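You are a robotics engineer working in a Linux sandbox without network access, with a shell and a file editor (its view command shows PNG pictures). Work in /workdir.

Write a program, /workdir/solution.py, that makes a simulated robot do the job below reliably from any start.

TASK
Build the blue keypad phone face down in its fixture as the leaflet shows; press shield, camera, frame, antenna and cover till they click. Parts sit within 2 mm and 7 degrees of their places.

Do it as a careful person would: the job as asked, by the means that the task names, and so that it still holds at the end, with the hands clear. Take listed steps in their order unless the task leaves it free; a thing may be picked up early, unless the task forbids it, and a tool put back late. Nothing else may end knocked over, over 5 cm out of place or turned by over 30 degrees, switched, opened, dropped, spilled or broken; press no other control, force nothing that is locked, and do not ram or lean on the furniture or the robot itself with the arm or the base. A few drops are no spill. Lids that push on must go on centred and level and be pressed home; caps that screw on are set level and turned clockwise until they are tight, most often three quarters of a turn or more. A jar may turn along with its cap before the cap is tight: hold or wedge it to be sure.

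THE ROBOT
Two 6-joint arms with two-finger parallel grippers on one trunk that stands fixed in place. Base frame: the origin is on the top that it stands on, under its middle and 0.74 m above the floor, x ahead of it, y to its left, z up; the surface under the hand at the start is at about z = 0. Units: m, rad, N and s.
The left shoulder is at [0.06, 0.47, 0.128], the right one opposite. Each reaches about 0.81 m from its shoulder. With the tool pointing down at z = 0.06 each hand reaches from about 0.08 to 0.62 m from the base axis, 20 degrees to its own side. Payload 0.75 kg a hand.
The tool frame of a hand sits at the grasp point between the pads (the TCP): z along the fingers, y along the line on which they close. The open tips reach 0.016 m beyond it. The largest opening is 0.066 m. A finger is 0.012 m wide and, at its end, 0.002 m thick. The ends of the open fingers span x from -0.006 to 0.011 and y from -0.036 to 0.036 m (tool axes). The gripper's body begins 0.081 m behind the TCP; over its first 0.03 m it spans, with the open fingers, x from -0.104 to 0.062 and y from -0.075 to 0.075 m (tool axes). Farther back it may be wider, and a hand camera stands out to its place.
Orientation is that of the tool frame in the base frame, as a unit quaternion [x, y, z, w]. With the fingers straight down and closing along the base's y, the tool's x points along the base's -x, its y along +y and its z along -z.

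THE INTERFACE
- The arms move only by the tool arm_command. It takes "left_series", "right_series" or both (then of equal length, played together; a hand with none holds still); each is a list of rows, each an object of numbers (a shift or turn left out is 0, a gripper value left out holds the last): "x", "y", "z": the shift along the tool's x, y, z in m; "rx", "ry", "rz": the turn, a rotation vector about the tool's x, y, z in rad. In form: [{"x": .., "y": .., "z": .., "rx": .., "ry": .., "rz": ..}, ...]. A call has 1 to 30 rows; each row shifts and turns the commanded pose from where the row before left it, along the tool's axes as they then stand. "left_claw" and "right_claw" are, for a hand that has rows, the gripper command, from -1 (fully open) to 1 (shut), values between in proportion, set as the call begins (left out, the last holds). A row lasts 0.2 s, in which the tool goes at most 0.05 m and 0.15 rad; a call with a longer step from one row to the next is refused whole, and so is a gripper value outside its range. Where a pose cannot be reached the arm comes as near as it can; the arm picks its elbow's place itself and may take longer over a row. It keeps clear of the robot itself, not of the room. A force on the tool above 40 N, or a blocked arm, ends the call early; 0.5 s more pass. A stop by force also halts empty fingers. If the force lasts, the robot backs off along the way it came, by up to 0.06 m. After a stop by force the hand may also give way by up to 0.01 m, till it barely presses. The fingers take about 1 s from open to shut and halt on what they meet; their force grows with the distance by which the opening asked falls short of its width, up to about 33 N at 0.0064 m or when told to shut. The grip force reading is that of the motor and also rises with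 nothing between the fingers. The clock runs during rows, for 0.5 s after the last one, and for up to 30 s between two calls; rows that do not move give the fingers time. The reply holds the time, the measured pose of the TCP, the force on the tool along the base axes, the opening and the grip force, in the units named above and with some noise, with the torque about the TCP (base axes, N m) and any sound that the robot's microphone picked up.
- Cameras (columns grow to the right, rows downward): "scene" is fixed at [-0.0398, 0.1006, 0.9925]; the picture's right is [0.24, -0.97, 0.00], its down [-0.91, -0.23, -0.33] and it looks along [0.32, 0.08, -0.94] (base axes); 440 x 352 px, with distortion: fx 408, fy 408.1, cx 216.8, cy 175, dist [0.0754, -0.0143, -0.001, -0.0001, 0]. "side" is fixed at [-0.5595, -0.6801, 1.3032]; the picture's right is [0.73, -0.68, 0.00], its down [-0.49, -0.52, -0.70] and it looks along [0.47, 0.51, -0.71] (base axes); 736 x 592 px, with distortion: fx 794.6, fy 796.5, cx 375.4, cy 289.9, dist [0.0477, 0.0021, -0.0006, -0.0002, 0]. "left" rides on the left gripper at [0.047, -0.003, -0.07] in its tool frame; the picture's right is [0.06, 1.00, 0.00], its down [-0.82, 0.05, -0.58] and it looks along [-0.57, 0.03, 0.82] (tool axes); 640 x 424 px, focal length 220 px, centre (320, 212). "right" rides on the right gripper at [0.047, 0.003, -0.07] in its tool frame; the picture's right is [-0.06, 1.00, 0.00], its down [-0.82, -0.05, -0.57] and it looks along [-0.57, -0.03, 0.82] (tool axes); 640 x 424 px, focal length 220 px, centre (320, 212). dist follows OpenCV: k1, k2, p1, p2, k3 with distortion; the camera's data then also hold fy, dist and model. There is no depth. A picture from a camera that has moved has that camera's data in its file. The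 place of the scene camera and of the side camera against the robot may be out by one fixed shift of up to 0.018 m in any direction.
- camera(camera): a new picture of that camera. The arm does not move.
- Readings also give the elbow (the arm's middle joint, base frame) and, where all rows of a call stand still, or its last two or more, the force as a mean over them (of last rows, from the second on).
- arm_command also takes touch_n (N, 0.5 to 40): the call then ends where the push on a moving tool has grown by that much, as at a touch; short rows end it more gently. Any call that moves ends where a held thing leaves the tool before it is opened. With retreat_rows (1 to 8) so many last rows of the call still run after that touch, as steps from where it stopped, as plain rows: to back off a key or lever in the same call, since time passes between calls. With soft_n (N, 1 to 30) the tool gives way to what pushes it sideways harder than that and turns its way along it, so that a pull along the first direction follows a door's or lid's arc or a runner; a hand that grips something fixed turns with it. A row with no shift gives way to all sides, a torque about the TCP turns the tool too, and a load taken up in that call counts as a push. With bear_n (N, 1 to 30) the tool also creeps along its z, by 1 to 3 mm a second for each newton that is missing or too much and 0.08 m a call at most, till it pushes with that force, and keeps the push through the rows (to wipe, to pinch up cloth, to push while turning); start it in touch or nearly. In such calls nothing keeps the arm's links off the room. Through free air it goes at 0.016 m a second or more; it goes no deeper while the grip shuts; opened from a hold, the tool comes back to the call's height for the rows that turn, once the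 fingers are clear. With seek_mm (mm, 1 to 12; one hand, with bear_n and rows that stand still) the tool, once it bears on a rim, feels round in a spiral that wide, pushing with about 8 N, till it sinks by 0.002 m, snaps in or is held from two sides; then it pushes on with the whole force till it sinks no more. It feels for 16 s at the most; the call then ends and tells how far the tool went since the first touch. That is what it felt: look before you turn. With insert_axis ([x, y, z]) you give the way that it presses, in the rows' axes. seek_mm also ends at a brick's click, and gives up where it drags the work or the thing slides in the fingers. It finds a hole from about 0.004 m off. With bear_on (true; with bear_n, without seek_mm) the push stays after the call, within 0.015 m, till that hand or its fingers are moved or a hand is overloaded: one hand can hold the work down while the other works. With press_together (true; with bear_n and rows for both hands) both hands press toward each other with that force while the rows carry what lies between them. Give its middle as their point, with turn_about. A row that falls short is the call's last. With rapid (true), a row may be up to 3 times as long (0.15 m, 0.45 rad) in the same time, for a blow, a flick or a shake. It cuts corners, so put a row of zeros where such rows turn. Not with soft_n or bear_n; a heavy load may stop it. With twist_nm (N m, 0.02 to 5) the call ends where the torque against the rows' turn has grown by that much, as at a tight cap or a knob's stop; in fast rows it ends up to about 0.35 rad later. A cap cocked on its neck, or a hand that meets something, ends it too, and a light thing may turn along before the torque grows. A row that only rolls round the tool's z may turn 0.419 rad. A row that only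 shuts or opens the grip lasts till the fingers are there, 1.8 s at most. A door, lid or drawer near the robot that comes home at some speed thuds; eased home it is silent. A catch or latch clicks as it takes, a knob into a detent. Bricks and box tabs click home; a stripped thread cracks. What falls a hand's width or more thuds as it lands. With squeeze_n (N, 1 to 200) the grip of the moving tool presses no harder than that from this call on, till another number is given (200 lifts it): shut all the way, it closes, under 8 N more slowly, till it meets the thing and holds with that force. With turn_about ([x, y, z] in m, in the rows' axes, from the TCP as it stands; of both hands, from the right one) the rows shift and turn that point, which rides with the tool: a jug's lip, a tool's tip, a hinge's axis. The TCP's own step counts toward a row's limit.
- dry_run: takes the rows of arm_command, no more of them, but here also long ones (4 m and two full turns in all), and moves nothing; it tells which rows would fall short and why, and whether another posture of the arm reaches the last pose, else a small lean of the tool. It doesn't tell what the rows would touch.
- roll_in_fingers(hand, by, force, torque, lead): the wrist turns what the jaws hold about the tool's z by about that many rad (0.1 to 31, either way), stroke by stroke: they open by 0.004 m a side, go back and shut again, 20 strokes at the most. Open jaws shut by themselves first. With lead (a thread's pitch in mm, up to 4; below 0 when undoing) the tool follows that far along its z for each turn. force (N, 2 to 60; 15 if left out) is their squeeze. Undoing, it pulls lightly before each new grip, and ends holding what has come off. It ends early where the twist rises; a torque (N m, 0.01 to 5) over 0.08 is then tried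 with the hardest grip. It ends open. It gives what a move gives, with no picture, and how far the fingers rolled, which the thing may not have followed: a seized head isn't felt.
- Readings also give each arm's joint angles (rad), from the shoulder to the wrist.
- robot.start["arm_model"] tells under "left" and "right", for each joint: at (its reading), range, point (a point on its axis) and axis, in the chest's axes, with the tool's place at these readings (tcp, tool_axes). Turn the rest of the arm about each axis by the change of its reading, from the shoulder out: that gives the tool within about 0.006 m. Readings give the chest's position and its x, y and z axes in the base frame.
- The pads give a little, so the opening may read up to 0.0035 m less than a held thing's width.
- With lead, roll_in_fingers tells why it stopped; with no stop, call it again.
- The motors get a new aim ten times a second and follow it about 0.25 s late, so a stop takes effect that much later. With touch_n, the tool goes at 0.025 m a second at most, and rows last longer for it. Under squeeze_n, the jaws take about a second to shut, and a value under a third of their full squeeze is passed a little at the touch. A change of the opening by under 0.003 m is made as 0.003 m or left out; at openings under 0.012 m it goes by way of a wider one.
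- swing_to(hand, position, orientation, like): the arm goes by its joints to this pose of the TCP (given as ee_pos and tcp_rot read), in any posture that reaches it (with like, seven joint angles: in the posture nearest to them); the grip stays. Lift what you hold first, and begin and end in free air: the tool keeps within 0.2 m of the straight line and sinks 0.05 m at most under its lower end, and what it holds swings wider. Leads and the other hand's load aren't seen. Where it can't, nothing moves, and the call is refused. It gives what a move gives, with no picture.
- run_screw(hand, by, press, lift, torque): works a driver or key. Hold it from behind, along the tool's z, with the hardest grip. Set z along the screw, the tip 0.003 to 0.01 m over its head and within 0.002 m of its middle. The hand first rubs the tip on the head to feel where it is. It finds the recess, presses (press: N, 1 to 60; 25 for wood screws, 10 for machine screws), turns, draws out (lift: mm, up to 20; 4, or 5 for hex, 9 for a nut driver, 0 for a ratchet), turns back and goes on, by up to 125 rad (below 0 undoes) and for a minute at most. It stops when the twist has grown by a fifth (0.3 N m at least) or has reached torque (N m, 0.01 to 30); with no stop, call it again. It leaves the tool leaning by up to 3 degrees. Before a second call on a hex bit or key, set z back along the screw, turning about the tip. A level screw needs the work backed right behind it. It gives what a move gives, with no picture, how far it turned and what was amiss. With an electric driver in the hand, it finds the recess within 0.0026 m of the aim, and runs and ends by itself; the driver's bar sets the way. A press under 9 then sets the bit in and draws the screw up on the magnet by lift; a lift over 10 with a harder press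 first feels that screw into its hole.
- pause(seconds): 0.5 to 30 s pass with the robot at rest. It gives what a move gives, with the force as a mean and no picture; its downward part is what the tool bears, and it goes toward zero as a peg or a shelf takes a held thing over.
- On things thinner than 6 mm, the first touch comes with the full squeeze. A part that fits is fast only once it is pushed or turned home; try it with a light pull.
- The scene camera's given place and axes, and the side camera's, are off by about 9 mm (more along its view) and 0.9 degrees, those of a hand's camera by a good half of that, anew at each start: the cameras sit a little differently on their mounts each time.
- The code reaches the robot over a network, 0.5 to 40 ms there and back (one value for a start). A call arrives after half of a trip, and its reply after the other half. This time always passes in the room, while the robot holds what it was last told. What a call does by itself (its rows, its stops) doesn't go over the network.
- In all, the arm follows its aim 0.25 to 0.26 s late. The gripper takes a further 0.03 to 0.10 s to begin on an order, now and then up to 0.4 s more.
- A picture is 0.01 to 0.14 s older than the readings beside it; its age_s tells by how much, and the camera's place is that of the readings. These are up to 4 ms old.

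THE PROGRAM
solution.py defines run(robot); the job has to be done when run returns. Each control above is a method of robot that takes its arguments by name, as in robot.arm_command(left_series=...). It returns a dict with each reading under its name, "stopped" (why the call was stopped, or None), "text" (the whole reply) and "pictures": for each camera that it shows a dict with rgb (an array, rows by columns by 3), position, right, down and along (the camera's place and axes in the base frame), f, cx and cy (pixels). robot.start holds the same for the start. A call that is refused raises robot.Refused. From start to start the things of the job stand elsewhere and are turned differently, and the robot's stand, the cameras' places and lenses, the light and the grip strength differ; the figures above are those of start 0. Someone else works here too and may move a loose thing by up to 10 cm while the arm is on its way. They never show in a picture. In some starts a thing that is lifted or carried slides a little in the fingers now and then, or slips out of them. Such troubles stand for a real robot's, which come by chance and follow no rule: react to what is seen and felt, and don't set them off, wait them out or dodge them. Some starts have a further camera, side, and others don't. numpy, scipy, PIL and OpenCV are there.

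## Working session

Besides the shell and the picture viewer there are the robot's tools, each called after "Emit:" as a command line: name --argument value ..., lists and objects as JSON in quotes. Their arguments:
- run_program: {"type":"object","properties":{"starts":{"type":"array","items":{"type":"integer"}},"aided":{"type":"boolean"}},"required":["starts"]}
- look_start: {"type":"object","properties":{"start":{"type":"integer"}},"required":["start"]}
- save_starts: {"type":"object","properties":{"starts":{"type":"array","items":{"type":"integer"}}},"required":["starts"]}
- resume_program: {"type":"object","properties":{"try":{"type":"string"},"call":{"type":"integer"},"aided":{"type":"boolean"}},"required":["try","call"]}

Start 0 reads:
time: 0.0
left_ee_pos: [0.3699, 0.4589, 0.261]
left_tcp_rot: [0.001, 1.0, 0.001, -0.01]
left_force: [0.6, 0.2, -0.7]
left_ft_torque: [0.03, 0.01, -0.03]
left_gripper_width: 0.0661
left_gripper_force: 0.1
left_joint angles: [0.037, -0.147, 0.0, 1.627, -0.002, 1.682, 0.035]
left_elbow: [0.0749, 0.469, 0.434]
right_ee_pos: [0.2867, 0.0057, 0.2069]
right_tcp_rot: [-0.005, 1.0, -0.01, -0.005]
right_force: [-0.1, 1.4, -0.1]
right_ft_torque: [-0.01, -0.02, -0.01]
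right_gripper_width: 0.0661
right_gripper_force: 0.1
right_joint angles: [1.126, 0.759, 0.0, 0.466, 0.002, 1.941, 1.115]
right_elbow: [0.1671, -0.245, 0.3051]
chest position: [0.0, -0.0, 0.1282]
chest axes: [[1.0, -0.0002, 0.0], [0.0002, 1.0, 0.0], [0.0, 0.0, 1.0]]
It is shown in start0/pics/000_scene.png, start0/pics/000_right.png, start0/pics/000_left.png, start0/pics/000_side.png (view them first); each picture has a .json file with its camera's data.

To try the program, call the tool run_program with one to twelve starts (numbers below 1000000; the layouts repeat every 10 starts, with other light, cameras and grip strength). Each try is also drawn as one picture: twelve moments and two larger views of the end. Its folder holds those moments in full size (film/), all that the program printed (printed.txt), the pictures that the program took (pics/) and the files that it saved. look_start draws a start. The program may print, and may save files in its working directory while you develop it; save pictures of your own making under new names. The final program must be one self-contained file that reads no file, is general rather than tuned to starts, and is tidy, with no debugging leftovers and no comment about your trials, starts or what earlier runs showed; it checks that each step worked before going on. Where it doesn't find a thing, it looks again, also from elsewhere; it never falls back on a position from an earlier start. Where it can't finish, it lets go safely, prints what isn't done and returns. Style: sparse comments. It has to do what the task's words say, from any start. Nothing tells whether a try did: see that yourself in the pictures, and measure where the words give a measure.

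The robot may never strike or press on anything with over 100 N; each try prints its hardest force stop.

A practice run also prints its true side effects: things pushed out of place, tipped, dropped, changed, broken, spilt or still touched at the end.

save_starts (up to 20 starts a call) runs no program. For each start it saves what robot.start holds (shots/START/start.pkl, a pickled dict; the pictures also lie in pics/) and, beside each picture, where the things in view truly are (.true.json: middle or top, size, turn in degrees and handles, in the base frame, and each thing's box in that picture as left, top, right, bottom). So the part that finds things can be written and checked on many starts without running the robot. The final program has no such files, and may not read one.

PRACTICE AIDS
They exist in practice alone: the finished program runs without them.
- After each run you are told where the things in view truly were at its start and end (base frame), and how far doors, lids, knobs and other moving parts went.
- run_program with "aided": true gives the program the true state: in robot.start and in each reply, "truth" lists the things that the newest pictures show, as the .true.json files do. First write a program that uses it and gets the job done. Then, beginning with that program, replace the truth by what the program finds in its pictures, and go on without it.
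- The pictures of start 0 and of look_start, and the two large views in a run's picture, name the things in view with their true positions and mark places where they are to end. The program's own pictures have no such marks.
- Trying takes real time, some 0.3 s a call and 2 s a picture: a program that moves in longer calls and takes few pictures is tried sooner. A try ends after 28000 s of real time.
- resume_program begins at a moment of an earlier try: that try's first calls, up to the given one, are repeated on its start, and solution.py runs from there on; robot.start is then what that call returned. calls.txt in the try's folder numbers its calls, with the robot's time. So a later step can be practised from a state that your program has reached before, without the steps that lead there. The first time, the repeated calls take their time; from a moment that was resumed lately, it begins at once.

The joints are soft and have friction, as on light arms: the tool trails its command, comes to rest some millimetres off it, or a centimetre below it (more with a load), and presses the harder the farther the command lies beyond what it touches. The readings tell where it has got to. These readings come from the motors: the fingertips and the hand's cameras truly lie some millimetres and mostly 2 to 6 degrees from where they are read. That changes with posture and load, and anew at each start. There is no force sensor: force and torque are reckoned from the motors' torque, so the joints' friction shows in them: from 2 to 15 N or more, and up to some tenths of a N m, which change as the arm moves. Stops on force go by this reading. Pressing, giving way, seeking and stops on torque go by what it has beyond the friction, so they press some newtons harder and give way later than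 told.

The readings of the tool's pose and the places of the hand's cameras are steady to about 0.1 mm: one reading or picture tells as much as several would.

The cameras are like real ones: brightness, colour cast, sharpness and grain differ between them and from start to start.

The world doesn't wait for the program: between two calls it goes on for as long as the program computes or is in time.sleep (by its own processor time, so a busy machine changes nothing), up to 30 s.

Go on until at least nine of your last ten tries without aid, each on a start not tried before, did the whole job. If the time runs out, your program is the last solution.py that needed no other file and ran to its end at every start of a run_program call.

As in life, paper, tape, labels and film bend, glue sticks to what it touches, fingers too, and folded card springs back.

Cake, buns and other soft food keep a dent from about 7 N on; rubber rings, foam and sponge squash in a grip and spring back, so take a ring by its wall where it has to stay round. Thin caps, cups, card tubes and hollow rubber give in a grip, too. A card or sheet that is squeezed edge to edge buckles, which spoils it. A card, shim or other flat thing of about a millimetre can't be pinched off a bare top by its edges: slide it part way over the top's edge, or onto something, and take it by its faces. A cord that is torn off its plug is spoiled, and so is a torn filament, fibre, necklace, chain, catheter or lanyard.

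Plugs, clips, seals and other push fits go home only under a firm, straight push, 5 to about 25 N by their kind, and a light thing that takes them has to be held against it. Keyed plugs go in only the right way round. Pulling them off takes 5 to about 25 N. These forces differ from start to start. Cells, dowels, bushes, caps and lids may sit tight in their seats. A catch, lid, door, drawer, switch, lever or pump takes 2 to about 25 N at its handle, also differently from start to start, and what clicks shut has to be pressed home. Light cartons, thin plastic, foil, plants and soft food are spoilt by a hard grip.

```bash
cd /workdir; ls -laR . | head -50; for f in start0/pics/*.json; do echo $f; cat $f; echo; done; nproc; free -g; python3 -V; pip list 2>/dev/null
```

```text
.:
total 16
drwxr-xr-x  4 agent agent 4096 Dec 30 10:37 .
drwxr-xr-x 22 root  root  4096 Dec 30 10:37 ..
drwxr-xr-x  2 agent agent 4096 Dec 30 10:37 pics
drwxr-xr-x  3 agent agent 4096 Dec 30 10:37 start0

./pics:
total 8
drwxr-xr-x 2 agent agent 4096 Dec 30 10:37 .
drwxr-xr-x 4 agent agent 4096 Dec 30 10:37 ..

./start0:
total 12
drwxr-xr-x 3 agent agent 4096 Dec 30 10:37 .
drwxr-xr-x 4 agent agent 4096 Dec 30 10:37 ..
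drwxr-xr-x 2 agent agent 4096 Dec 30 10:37 pics

./start0/pics:
total 1504
drwxr-xr-x 2 agent agent   4096 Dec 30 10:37 .
drwxr-xr-x 3 agent agent   4096 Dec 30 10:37 ..
-rw-r--r-- 1 agent agent    197 Jan  1  1970 000_left.json
-rw-r--r-- 1 agent agent 341391 Jan  1  1970 000_left.png
-rw-r--r-- 1 agent agent    197 Jan  1  1970 000_right.json
-rw-r--r-- 1 agent agent 380108 Jan  1  1970 000_right.png
-rw-r--r-- 1 agent agent    278 Jan  1  1970 000_scene.json
-rw-r--r-- 1 agent agent 244160 Jan  1  1970 000_scene.png
-rw-r--r-- 1 agent agent    279 Jan  1  1970 000_side.json
-rw-r--r-- 1 agent agent 540911 Jan  1  1970 000_side.png
start0/pics/000_left.json
{"position": [0.3247, 0.4566, 0.3319], "right": [-0.058, 0.9983, 0.0021], "down": [0.8272, 0.0469, 0.5599], "along": [0.5589, 0.0342, -0.8285], "f": 220.4, "cx": 320.0, "cy": 212.0, "age_s": 0.041}
start0/pics/000_right.json
{"position": [0.2405, 0.0088, 0.2764], "right": [0.05, 0.9985, -0.0228], "down": [0.8232, -0.0283, 0.5671], "along": [0.5656, -0.0472, -0.8234], "f": 220.4, "cx": 320.0, "cy": 212.0, "age_s": 0.03}
start0/pics/000_scene.json
{"position": [-0.0398, 0.1006, 0.9925], "right": [0.2402, -0.9707, 0.0], "down": [-0.9148, -0.2264, -0.3345], "along": [0.3247, 0.0803, -0.9424], "f": 408.0, "cx": 216.8, "cy": 175.0, "fy": 408.1, "dist": [0.0754, -0.0143, -0.001, -0.0001, 0], "model": "radial", "age_s": 0.099}
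start0/pics/000_side.json
{"position": [-0.5595, -0.6801, 1.3032], "right": [0.7341, -0.6791, 0.0], "down": [-0.4855, -0.5248, -0.6992], "along": [0.4748, 0.5133, -0.7149], "f": 794.6, "cx": 375.4, "cy": 289.9, "fy": 796.5, "dist": [0.0477, 0.0021, -0.0006, -0.0002, 0], "model": "radial", "age_s": 0.067}
2
               total        used        free      shared  buff/cache   available
Mem:               3           0           3           0           0           3
Swap:              0           0           0
Python 3.13.15
```

View /workdir/start0/pics/000_scene.png

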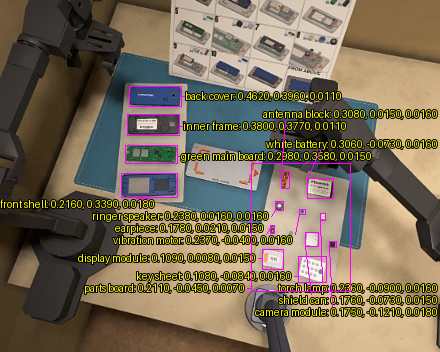

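View /workdir/start0/pics/000_right.png

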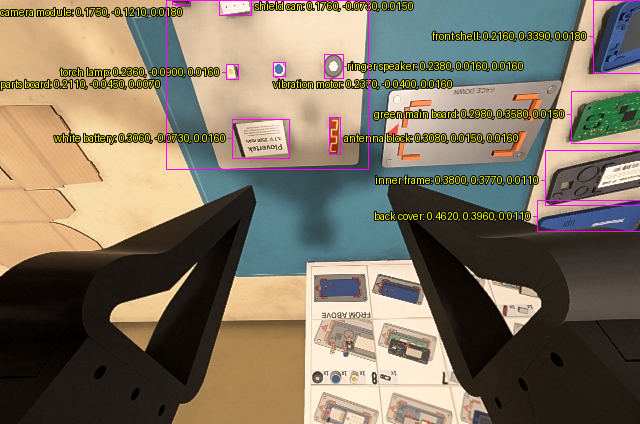

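View /workdir/start0/pics/000_left.png

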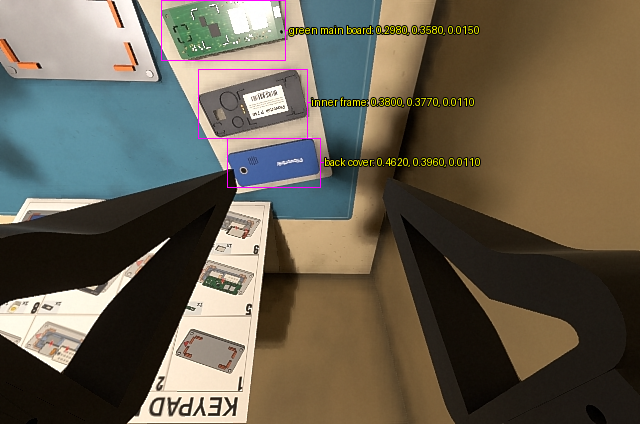

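View /workdir/start0/pics/000_side.png

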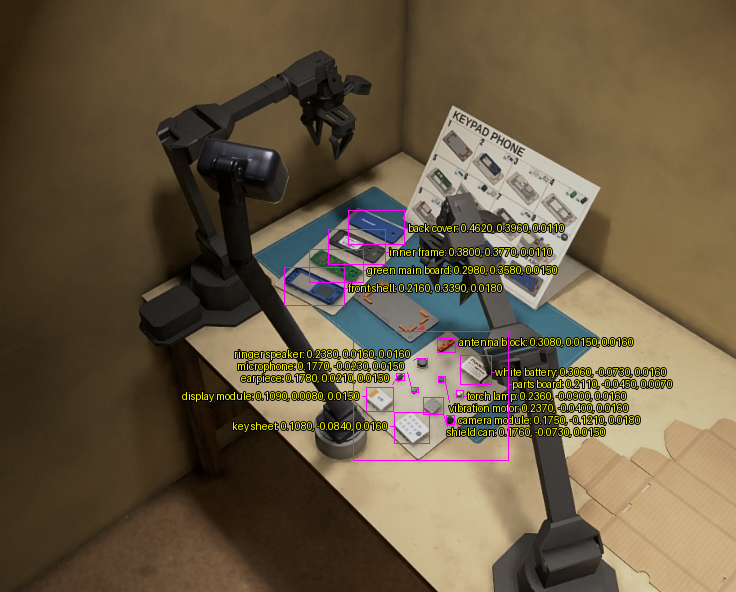

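Emit:
save_starts --starts '[0,1,2,3,4,5,6,7,8,9,10,11,12,13,14,15,16,17,18,19]'

```text
shots/0: start.pkl, pics/000_scene.true.json, pics/000_right.true.json, pics/000_left.true.json, pics/000_side.true.json
shots/1: start.pkl, pics/000_scene.true.json, pics/000_right.true.json, pics/000_left.true.json, pics/000_side.true.json
shots/2: start.pkl, pics/000_scene.true.json, pics/000_right.true.json, pics/000_left.true.json, pics/000_side.true.json
shots/3: start.pkl, pics/000_scene.true.json, pics/000_right.true.json, pics/000_left.true.json, pics/000_side.true.json
shots/4: start.pkl, pics/000_scene.true.json, pics/000_right.true.json, pics/000_left.true.json, pics/000_side.true.json
shots/5: start.pkl, pics/000_scene.true.json, pics/000_right.true.json, pics/000_left.true.json, pics/000_side.true.json
shots/6: start.pkl, pics/000_scene.true.json, pics/000_right.true.json, pics/000_left.true.json, pics/000_side.true.json
shots/7: start.pkl, pics/000_scene.true.json, pics/000_right.true.json, pics/000_left.true.json, pics/000_side.true.json
shots/8: start.pkl, pics/000_scene.true.json, pics/000_right.true.json, pics/000_left.true.json, pics/000_side.true.json
shots/9: start.pkl, pics/000_scene.true.json, pics/000_right.true.json, pics/000_left.true.json, pics/000_side.true.json
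shots/10: start.pkl, pics/000_scene.true.json, pics/000_right.true.json, pics/000_left.true.json, pics/000_side.true.json
shots/11: start.pkl, pics/000_scene.true.json, pics/000_right.true.json, pics/000_left.true.json, pics/000_side.true.json
shots/12: start.pkl, pics/000_scene.true.json, pics/000_right.true.json, pics/000_left.true.json, pics/000_side.true.json
shots/13: start.pkl, pics/000_scene.true.json, pics/000_right.true.json, pics/000_left.true.json, pics/000_side.true.json
shots/14: start.pkl, pics/000_scene.true.json, pics/000_right.true.json, pics/000_left.true.json, pics/000_side.true.json
shots/15: start.pkl, pics/000_scene.true.json, pics/000_right.true.json, pics/000_left.true.json, pics/000_side.true.json
shots/16: start.pkl, pics/000_scene.true.json, pics/000_right.true.json, pics/000_left.true.json, pics/000_side.true.json
shots/17: start.pkl, pics/000_scene.true.json, pics/000_right.true.json, pics/000_left.true.json, pics/000_side.true.json
shots/18: start.pkl, pics/000_scene.true.json, pics/000_right.true.json, pics/000_left.true.json, pics/000_side.true.json
shots/19: start.pkl, pics/000_scene.true.json, pics/000_right.true.json, pics/000_left.true.json, pics/000_side.true.json
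```

```bash
cd /workdir; ls -R shots | head -40; python3 -c "
import numpy, scipy, cv2, PIL; print(numpy.__version__, scipy.__version__, cv2.__version__, PIL.__version__)"; python3 -c "import matplotlib" ; which gcc g++ cc
```

```text
shots:
0
1
10
11
12
13
14
15
16
17
18
19
2
3
4
5
6
7
8
9

shots/0:
pics
start.pkl

shots/0/pics:
000_left.json
000_left.png
000_left.true.json
000_right.json
000_right.png
000_right.true.json
000_scene.json
000_scene.png
000_scene.true.json
000_side.json
000_side.png
000_side.true.json

2.3.5 1.16.1 4.12.0 12.3.0Traceback (most recent call last):
  File "<string>", line 1, in <module>
    import matplotlib
ModuleNotFoundError: No module named 'matplotlib'
which: no gcc in (/usr/local/sbin:/usr/local/bin:/usr/sbin:/usr/bin:/sbin:/bin)
which: no g++ in (/usr/local/sbin:/usr/local/bin:/usr/sbin:/usr/bin:/sbin:/bin)
which: no cc in (/usr/local/sbin:/usr/local/bin:/usr/sbin:/usr/bin:/sbin:/bin)
```

```bash
cd /workdir; cat shots/0/pics/000_side.true.json; echo; python3 -c "
import pickle
d=pickle.load(open('shots/0/start.pkl','rb'))
for k,v in d.items():
    if k=='pictures':
        for c,p in v.items(): print(c,{kk:(vv if kk!='rgb' else vv.shape) for kk,vv in p.items()})
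    else: print(k,':',v)
"
```

```text
{"time_s": 0.0, "things": [{"name": "front shell", "centre": [0.216, 0.339, 0.018], "size": [0.134, 0.056, 0.01], "yaw": -75.0, "tilt": 0, "foot_top_z": [0.013, 0.023], "box": [284, 267, 344, 305]}, {"name": "green main board", "centre": [0.298, 0.358, 0.015], "size": [0.126, 0.044, 0.004], "yaw": -79.0, "tilt": 0, "foot_top_z": [0.013, 0.017], "box": [309, 249, 363, 282]}, {"name": "display module", "centre": [0.109, 0.008, 0.015], "size": [0.044, 0.036, 0.004], "yaw": -88.0, "tilt": 0, "foot_top_z": [0.013, 0.017], "box": [366, 387, 393, 411]}, {"name": "key sheet", "centre": [0.108, -0.084, 0.016], "size": [0.055, 0.045, 0.005], "yaw": -94.0, "tilt": 0, "foot_top_z": [0.013, 0.018], "box": [394, 412, 429, 443]}, {"name": "earpiece", "centre": [0.178, 0.021, 0.015], "size": [0.008, 0.016, 0.004], "yaw": -91.0, "tilt": 0, "foot_top_z": [0.013, 0.017], "box": [396, 373, 404, 380]}, {"name": "microphone", "centre": [0.177, -0.023, 0.015], "size": [0.007, 0.012, 0.004], "yaw": -91.0, "tilt": 0, "foot_top_z": [0.013, 0.017], "box": [411, 387, 418, 392]}, {"name": "ringer speaker", "centre": [0.238, 0.016, 0.016], "size": [0.02, 0.02, 0.006], "yaw": -91.0, "tilt": 0, "foot_top_z": [0.013, 0.019], "box": [417, 358, 427, 367]}, {"name": "vibration motor", "centre": [0.237, -0.04, 0.016], "size": [0.012, 0.012, 0.005], "yaw": -91.0, "tilt": 0, "foot_top_z": [0.013, 0.018], "box": [438, 376, 445, 382]}, {"name": "torch lamp", "centre": [0.236, -0.09, 0.016], "size": [0.008, 0.012, 0.006], "yaw": -91.0, "tilt": 0, "foot_top_z": [0.013, 0.019], "box": [456, 390, 463, 397]}, {"name": "white battery", "centre": [0.306, -0.073, 0.016], "size": [0.06, 0.04, 0.007], "yaw": -88.0, "tilt": 0, "foot_top_z": [0.013, 0.02], "box": [460, 355, 491, 384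]}, {"name": "shield can", "centre": [0.176, -0.073, 0.015], "size": [0.026, 0.03, 0.003], "yaw": -87.0, "tilt": 0, "foot_top_z": [0.013, 0.016], "box": [423, 397, 443, 414]}, {"name": "camera module", "centre": [0.175, -0.121, 0.018], "size": [0.012, 0.012, 0.011], "yaw": -91.0, "tilt": 0, "foot_top_z": [0.013, 0.024], "box": [446, 415, 454, 424]}, {"name": "inner frame", "centre": [0.38, 0.377, 0.011], "size": [0.134, 0.056, 0.01], "yaw": -76.0, "tilt": 0, "foot_top_z": [0.006, 0.016], "box": [328, 229, 385, 264]}, {"name": "antenna block", "centre": [0.308, 0.015, 0.016], "size": [0.011, 0.042, 0.006], "yaw": -94.0, "tilt": 0, "foot_top_z": [0.013, 0.019], "box": [437, 338, 455, 352]}, {"name": "back cover", "centre": [0.462, 0.396, 0.011], "size": [0.134, 0.056, 0.01], "yaw": -78.0, "tilt": 0, "foot_top_z": [0.006, 0.016], "box": [348, 210, 404, 244]}, {"name": "parts board", "centre": [0.211, -0.045, 0.007], "size": [0.19, 0.276, 0.013], "yaw": -91.0, "tilt": 0, "foot_top_z": [0.0, 0.013], "box": [353, 331, 508, 460]}]}
stopped : None
text : time: 0.0
left_ee_pos: [0.3699, 0.4589, 0.261]
left_tcp_rot: [0.001, 1.0, 0.001, -0.01]
left_force: [0.6, 0.2, -0.7]
left_ft_torque: [0.03, 0.01, -0.03]
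left_gripper_width: 0.0661
left_gripper_force: 0.1
left_joint angles: [0.037, -0.147, 0.0, 1.627, -0.002, 1.682, 0.035]
left_elbow: [0.0749, 0.469, 0.434]
right_ee_pos: [0.2867, 0.0057, 0.2069]
right_tcp_rot: [-0.005, 1.0, -0.01, -0.005]
right_force: [-0.1, 1.4, -0.1]
right_ft_torque: [-0.01, -0.02, -0.01]
right_gripper_width: 0.0661
right_gripper_force: 0.1
right_joint angles: [1.126, 0.759, 0.0, 0.466, 0.002, 1.941, 1.115]
right_elbow: [0.1671, -0.245, 0.3051]
chest position: [0.0, -0.0, 0.1282]
chest axes: [[1.0, -0.0002, 0.0], [0.0002, 1.0, 0.0], [0.0, 0.0, 1.0]]
time : 0.0
left_ee_pos : [0.3699, 0.4589, 0.261]
left_tcp_rot : [0.001, 1.0, 0.001, -0.01]
left_force : [0.6, 0.2, -0.7]
left_ft_torque : [0.03, 0.01, -0.03]
left_gripper_width : 0.0661
left_gripper_force : 0.1
left_joint angles : [0.037, -0.147, 0.0, 1.627, -0.002, 1.682, 0.035]
left_elbow : [0.0749, 0.469, 0.434]
right_ee_pos : [0.2867, 0.0057, 0.2069]
right_tcp_rot : [-0.005, 1.0, -0.01, -0.005]
right_force : [-0.1, 1.4, -0.1]
right_ft_torque : [-0.01, -0.02, -0.01]
right_gripper_width : 0.0661
right_gripper_force : 0.1
right_joint angles : [1.126, 0.759, 0.0, 0.466, 0.002, 1.941, 1.115]
right_elbow : [0.1671, -0.245, 0.3051]
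chest position : [0.0, -0.0, 0.1282]
chest axes : [[1.0, -0.0002, 0.0], [0.0002, 1.0, 0.0], [0.0, 0.0, 1.0]]
scene {'position': array([-0.0398,  0.1006,  0.9925]), 'right': array([ 0.2402, -0.9707,  0.    ]), 'down': array([-0.9148, -0.2264, -0.3345]), 'along': array([ 0.3247,  0.0803, -0.9424]), 'f': 408.0, 'cx': 216.8, 'cy': 175.0, 'fy': 408.1, 'dist': array([ 0.0754, -0.0143, -0.001 , -0.0001,  0.    ]), 'model': 'radial', 'age_s': 0.099, 'rgb': (352, 440, 3)}
right {'position': array([0.2405, 0.0088, 0.2764]), 'right': array([ 0.05  ,  0.9985, -0.0228]), 'down': array([ 0.8232, -0.0283,  0.5671]), 'along': array([ 0.5656, -0.0472, -0.8234]), 'f': 220.4, 'cx': 320.0, 'cy': 212.0, 'age_s': 0.03, 'rgb': (424, 640, 3)}
left {'position': array([0.3247, 0.4566, 0.3319]), 'right': array([-0.058 ,  0.9983,  0.0021]), 'down': array([0.8272, 0.0469, 0.5599]), 'along': array([ 0.5589,  0.0342, -0.8285]), 'f': 220.4, 'cx': 320.0, 'cy': 212.0, 'age_s': 0.041, 'rgb': (424, 640, 3)}
side {'position': array([-0.5595, -0.6801,  1.3032]), 'right': array([ 0.7341, -0.6791,  0.    ]), 'down': array([-0.4855, -0.5248, -0.6992]), 'along': array([ 0.4748,  0.5133, -0.7149]), 'f': 794.6, 'cx': 375.4, 'cy': 289.9, 'fy': 796.5, 'dist': array([ 0.0477,  0.0021, -0.0006, -0.0002,  0.    ]), 'model': 'radial', 'age_s': 0.067, 'rgb': (592, 736, 3)}
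arm_model : {'left': {'at': [0.03683, -0.14643, 0.0, 1.62612, -0.00122, 1.6818, 0.03508], 'range': [[-3.05433, 3.05433], [-1.81514, 1.22173], [0.0, 0.0], [0.03491, 3.10669], [-3.05433, 3.05433], [-1.8326, 2.19911], [-3.05433, 3.05433]], 'point': [[0.06, 0.47, -0.048], [0.06, 0.47, 0.0], [0.06, 0.47, 0.0], [0.0751, 0.4694, 0.3055], [0.2742, 0.4621, 0.3237], [0.3737, 0.4584, 0.3328], [0.3716, 0.4586, 0.2281]], 'axis': [[0.0, 0.0, -1.0], [0.0368, 0.9993, 0.0], [0.0, 0.0, 0.0], [0.0368, 0.9993, 0.0], [-0.9952, 0.0367, -0.091], [0.0367, 0.9993, 0.0012], [0.0197, -0.002, 0.9998]], 'slides': [False, False, False, False, False, False, False], 'tcp': [0.3698, 0.4588, 0.1331], 'tool_axes': [[-0.9998, 0.0008, 0.0189], [0.0009, 1.0, 0.0019], [-0.0189, 0.002, -0.9998]]}, 'right': {'at': [1.12556, 0.75835, 0.0, 0.4667, 0.00157, 1.94081, 1.11439], 'range': [[-3.05433, 3.05433], [-1.81514, 1.22173], [0.0, 0.0], [0.03491, 3.10669], [-3.05433, 3.05433], [-1.8326, 2.19911], [-3.05433, 3.05433]], 'point': [[0.06, -0.47, -0.048], [0.06, -0.47, 0.0], [0.06, -0.47, 0.0], [0.1675, -0.2448, 0.1769], [0.2485, -0.0749, 0.2446], [0.2891, 0.01, 0.2785], [0.2878, 0.0077, 0.1738]], 'axis': [[0.0, 0.0, 1.0], [-0.9025, 0.4307, 0.0], [0.0, 0.0, 0.0], [-0.9025, 0.4307, 0.0], [0.4052, 0.8491, 0.3388], [-0.9027, 0.4302, 0.0015], [-0.0118, -0.0213, -0.9997]], 'slides': [False, False, False, False, False, False, False], 'tcp': [0.2868, 0.0057, 0.0788], 'tool_axes': [[-0.9999, -0.0107, 0.0113], [-0.011, 0.9997, -0.0212], [-0.011, -0.0213, -0.9997]]}}
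```

```bash
cd /workdir; mkdir -p v; python3 -c "
import pickle,numpy as np,cv2
ims=[]
for s in range(10):
    d=pickle.load(open(f'shots/{s}/start.pkl','rb'))
    p=d['pictures']
    print(s,list(p),p['scene']['rgb'].shape,p['scene']['position'],p['scene']['f'],d['left_ee_pos'],d['right_ee_pos'],p['left']['rgb'].shape,p['left']['f'])
    ims.append(cv2.resize(p['scene']['rgb'],(660,528),interpolation=cv2.INTER_CUBIC))
cv2.imwrite('v/a.png',np.vstack([np.hstack(ims[0:3]),np.hstack(ims[3:6])])[:,:,::-1])
cv2.imwrite('v/b.png',np.vstack([np.hstack(ims[6:8]),np.hstack(ims[8:10])])[:,:,::-1])
"
```

```text
0 ['scene', 'right', 'left', 'side'] (352, 440, 3) [-0.0398  0.1006  0.9925] 408.0 [0.3699, 0.4589, 0.261] [0.2867, 0.0057, 0.2069] (424, 640, 3) 220.4
1 ['scene', 'right', 'left', 'side'] (352, 440, 3) [-0.0764  0.1273  0.945 ] 406.3 [0.314, 0.3289, 0.2904] [0.3506, -0.0228, 0.2096] (424, 640, 3) 220.4
2 ['scene', 'right', 'left', 'side'] (352, 440, 3) [-0.3163 -0.4493  1.0801] 468.6 [0.3579, 0.3903, 0.3073] [0.2873, -0.0138, 0.207] (424, 640, 3) 220.4
3 ['scene', 'right', 'left', 'side'] (352, 440, 3) [-0.1725 -0.4516  0.4987] 468.6 [0.3247, 0.3807, 0.3163] [0.2864, -0.0041, 0.2066] (424, 640, 3) 220.4
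4 ['scene', 'right', 'left', 'side'] (352, 440, 3) [ 0.1415 -0.636   0.4465] 405.6 [0.2734, 0.2259, 0.3122] [0.2867, -0.0138, 0.2069] (424, 640, 3) 220.4
5 ['scene', 'right', 'left', 'side'] (352, 440, 3) [0.0895 0.2281 0.9472] 301.7 [0.3827, 0.3101, 0.2688] [0.2867, 0.0053, 0.2067] (424, 640, 3) 220.4
6 ['scene', 'right', 'left', 'side'] (352, 440, 3) [-0.0285  0.2234  0.9586] 361.9 [0.3689, 0.4391, 0.3201] [0.2865, -0.0046, 0.2068] (424, 640, 3) 220.4
7 ['scene', 'right', 'left', 'side'] (352, 440, 3) [-0.0518  0.0097  0.9675] 304.2 [0.2988, 0.2936, 0.3385] [0.2877, -0.0033, 0.2069] (424, 640, 3) 220.4
8 ['scene', 'right', 'left', 'side'] (352, 440, 3) [-0.2006 -0.4897  0.5001] 468.6 [0.3218, 0.3059, 0.2452] [0.3464, -0.0602, 0.2365] (424, 640, 3) 220.4
9 ['scene', 'right', 'left', 'side'] (352, 440, 3) [ 0.4999 -0.5692  0.4575] 425.4 [0.3399, 0.3204, 0.243] [0.2858, -0.0289, 0.2077] (424, 640, 3) 220.4
```

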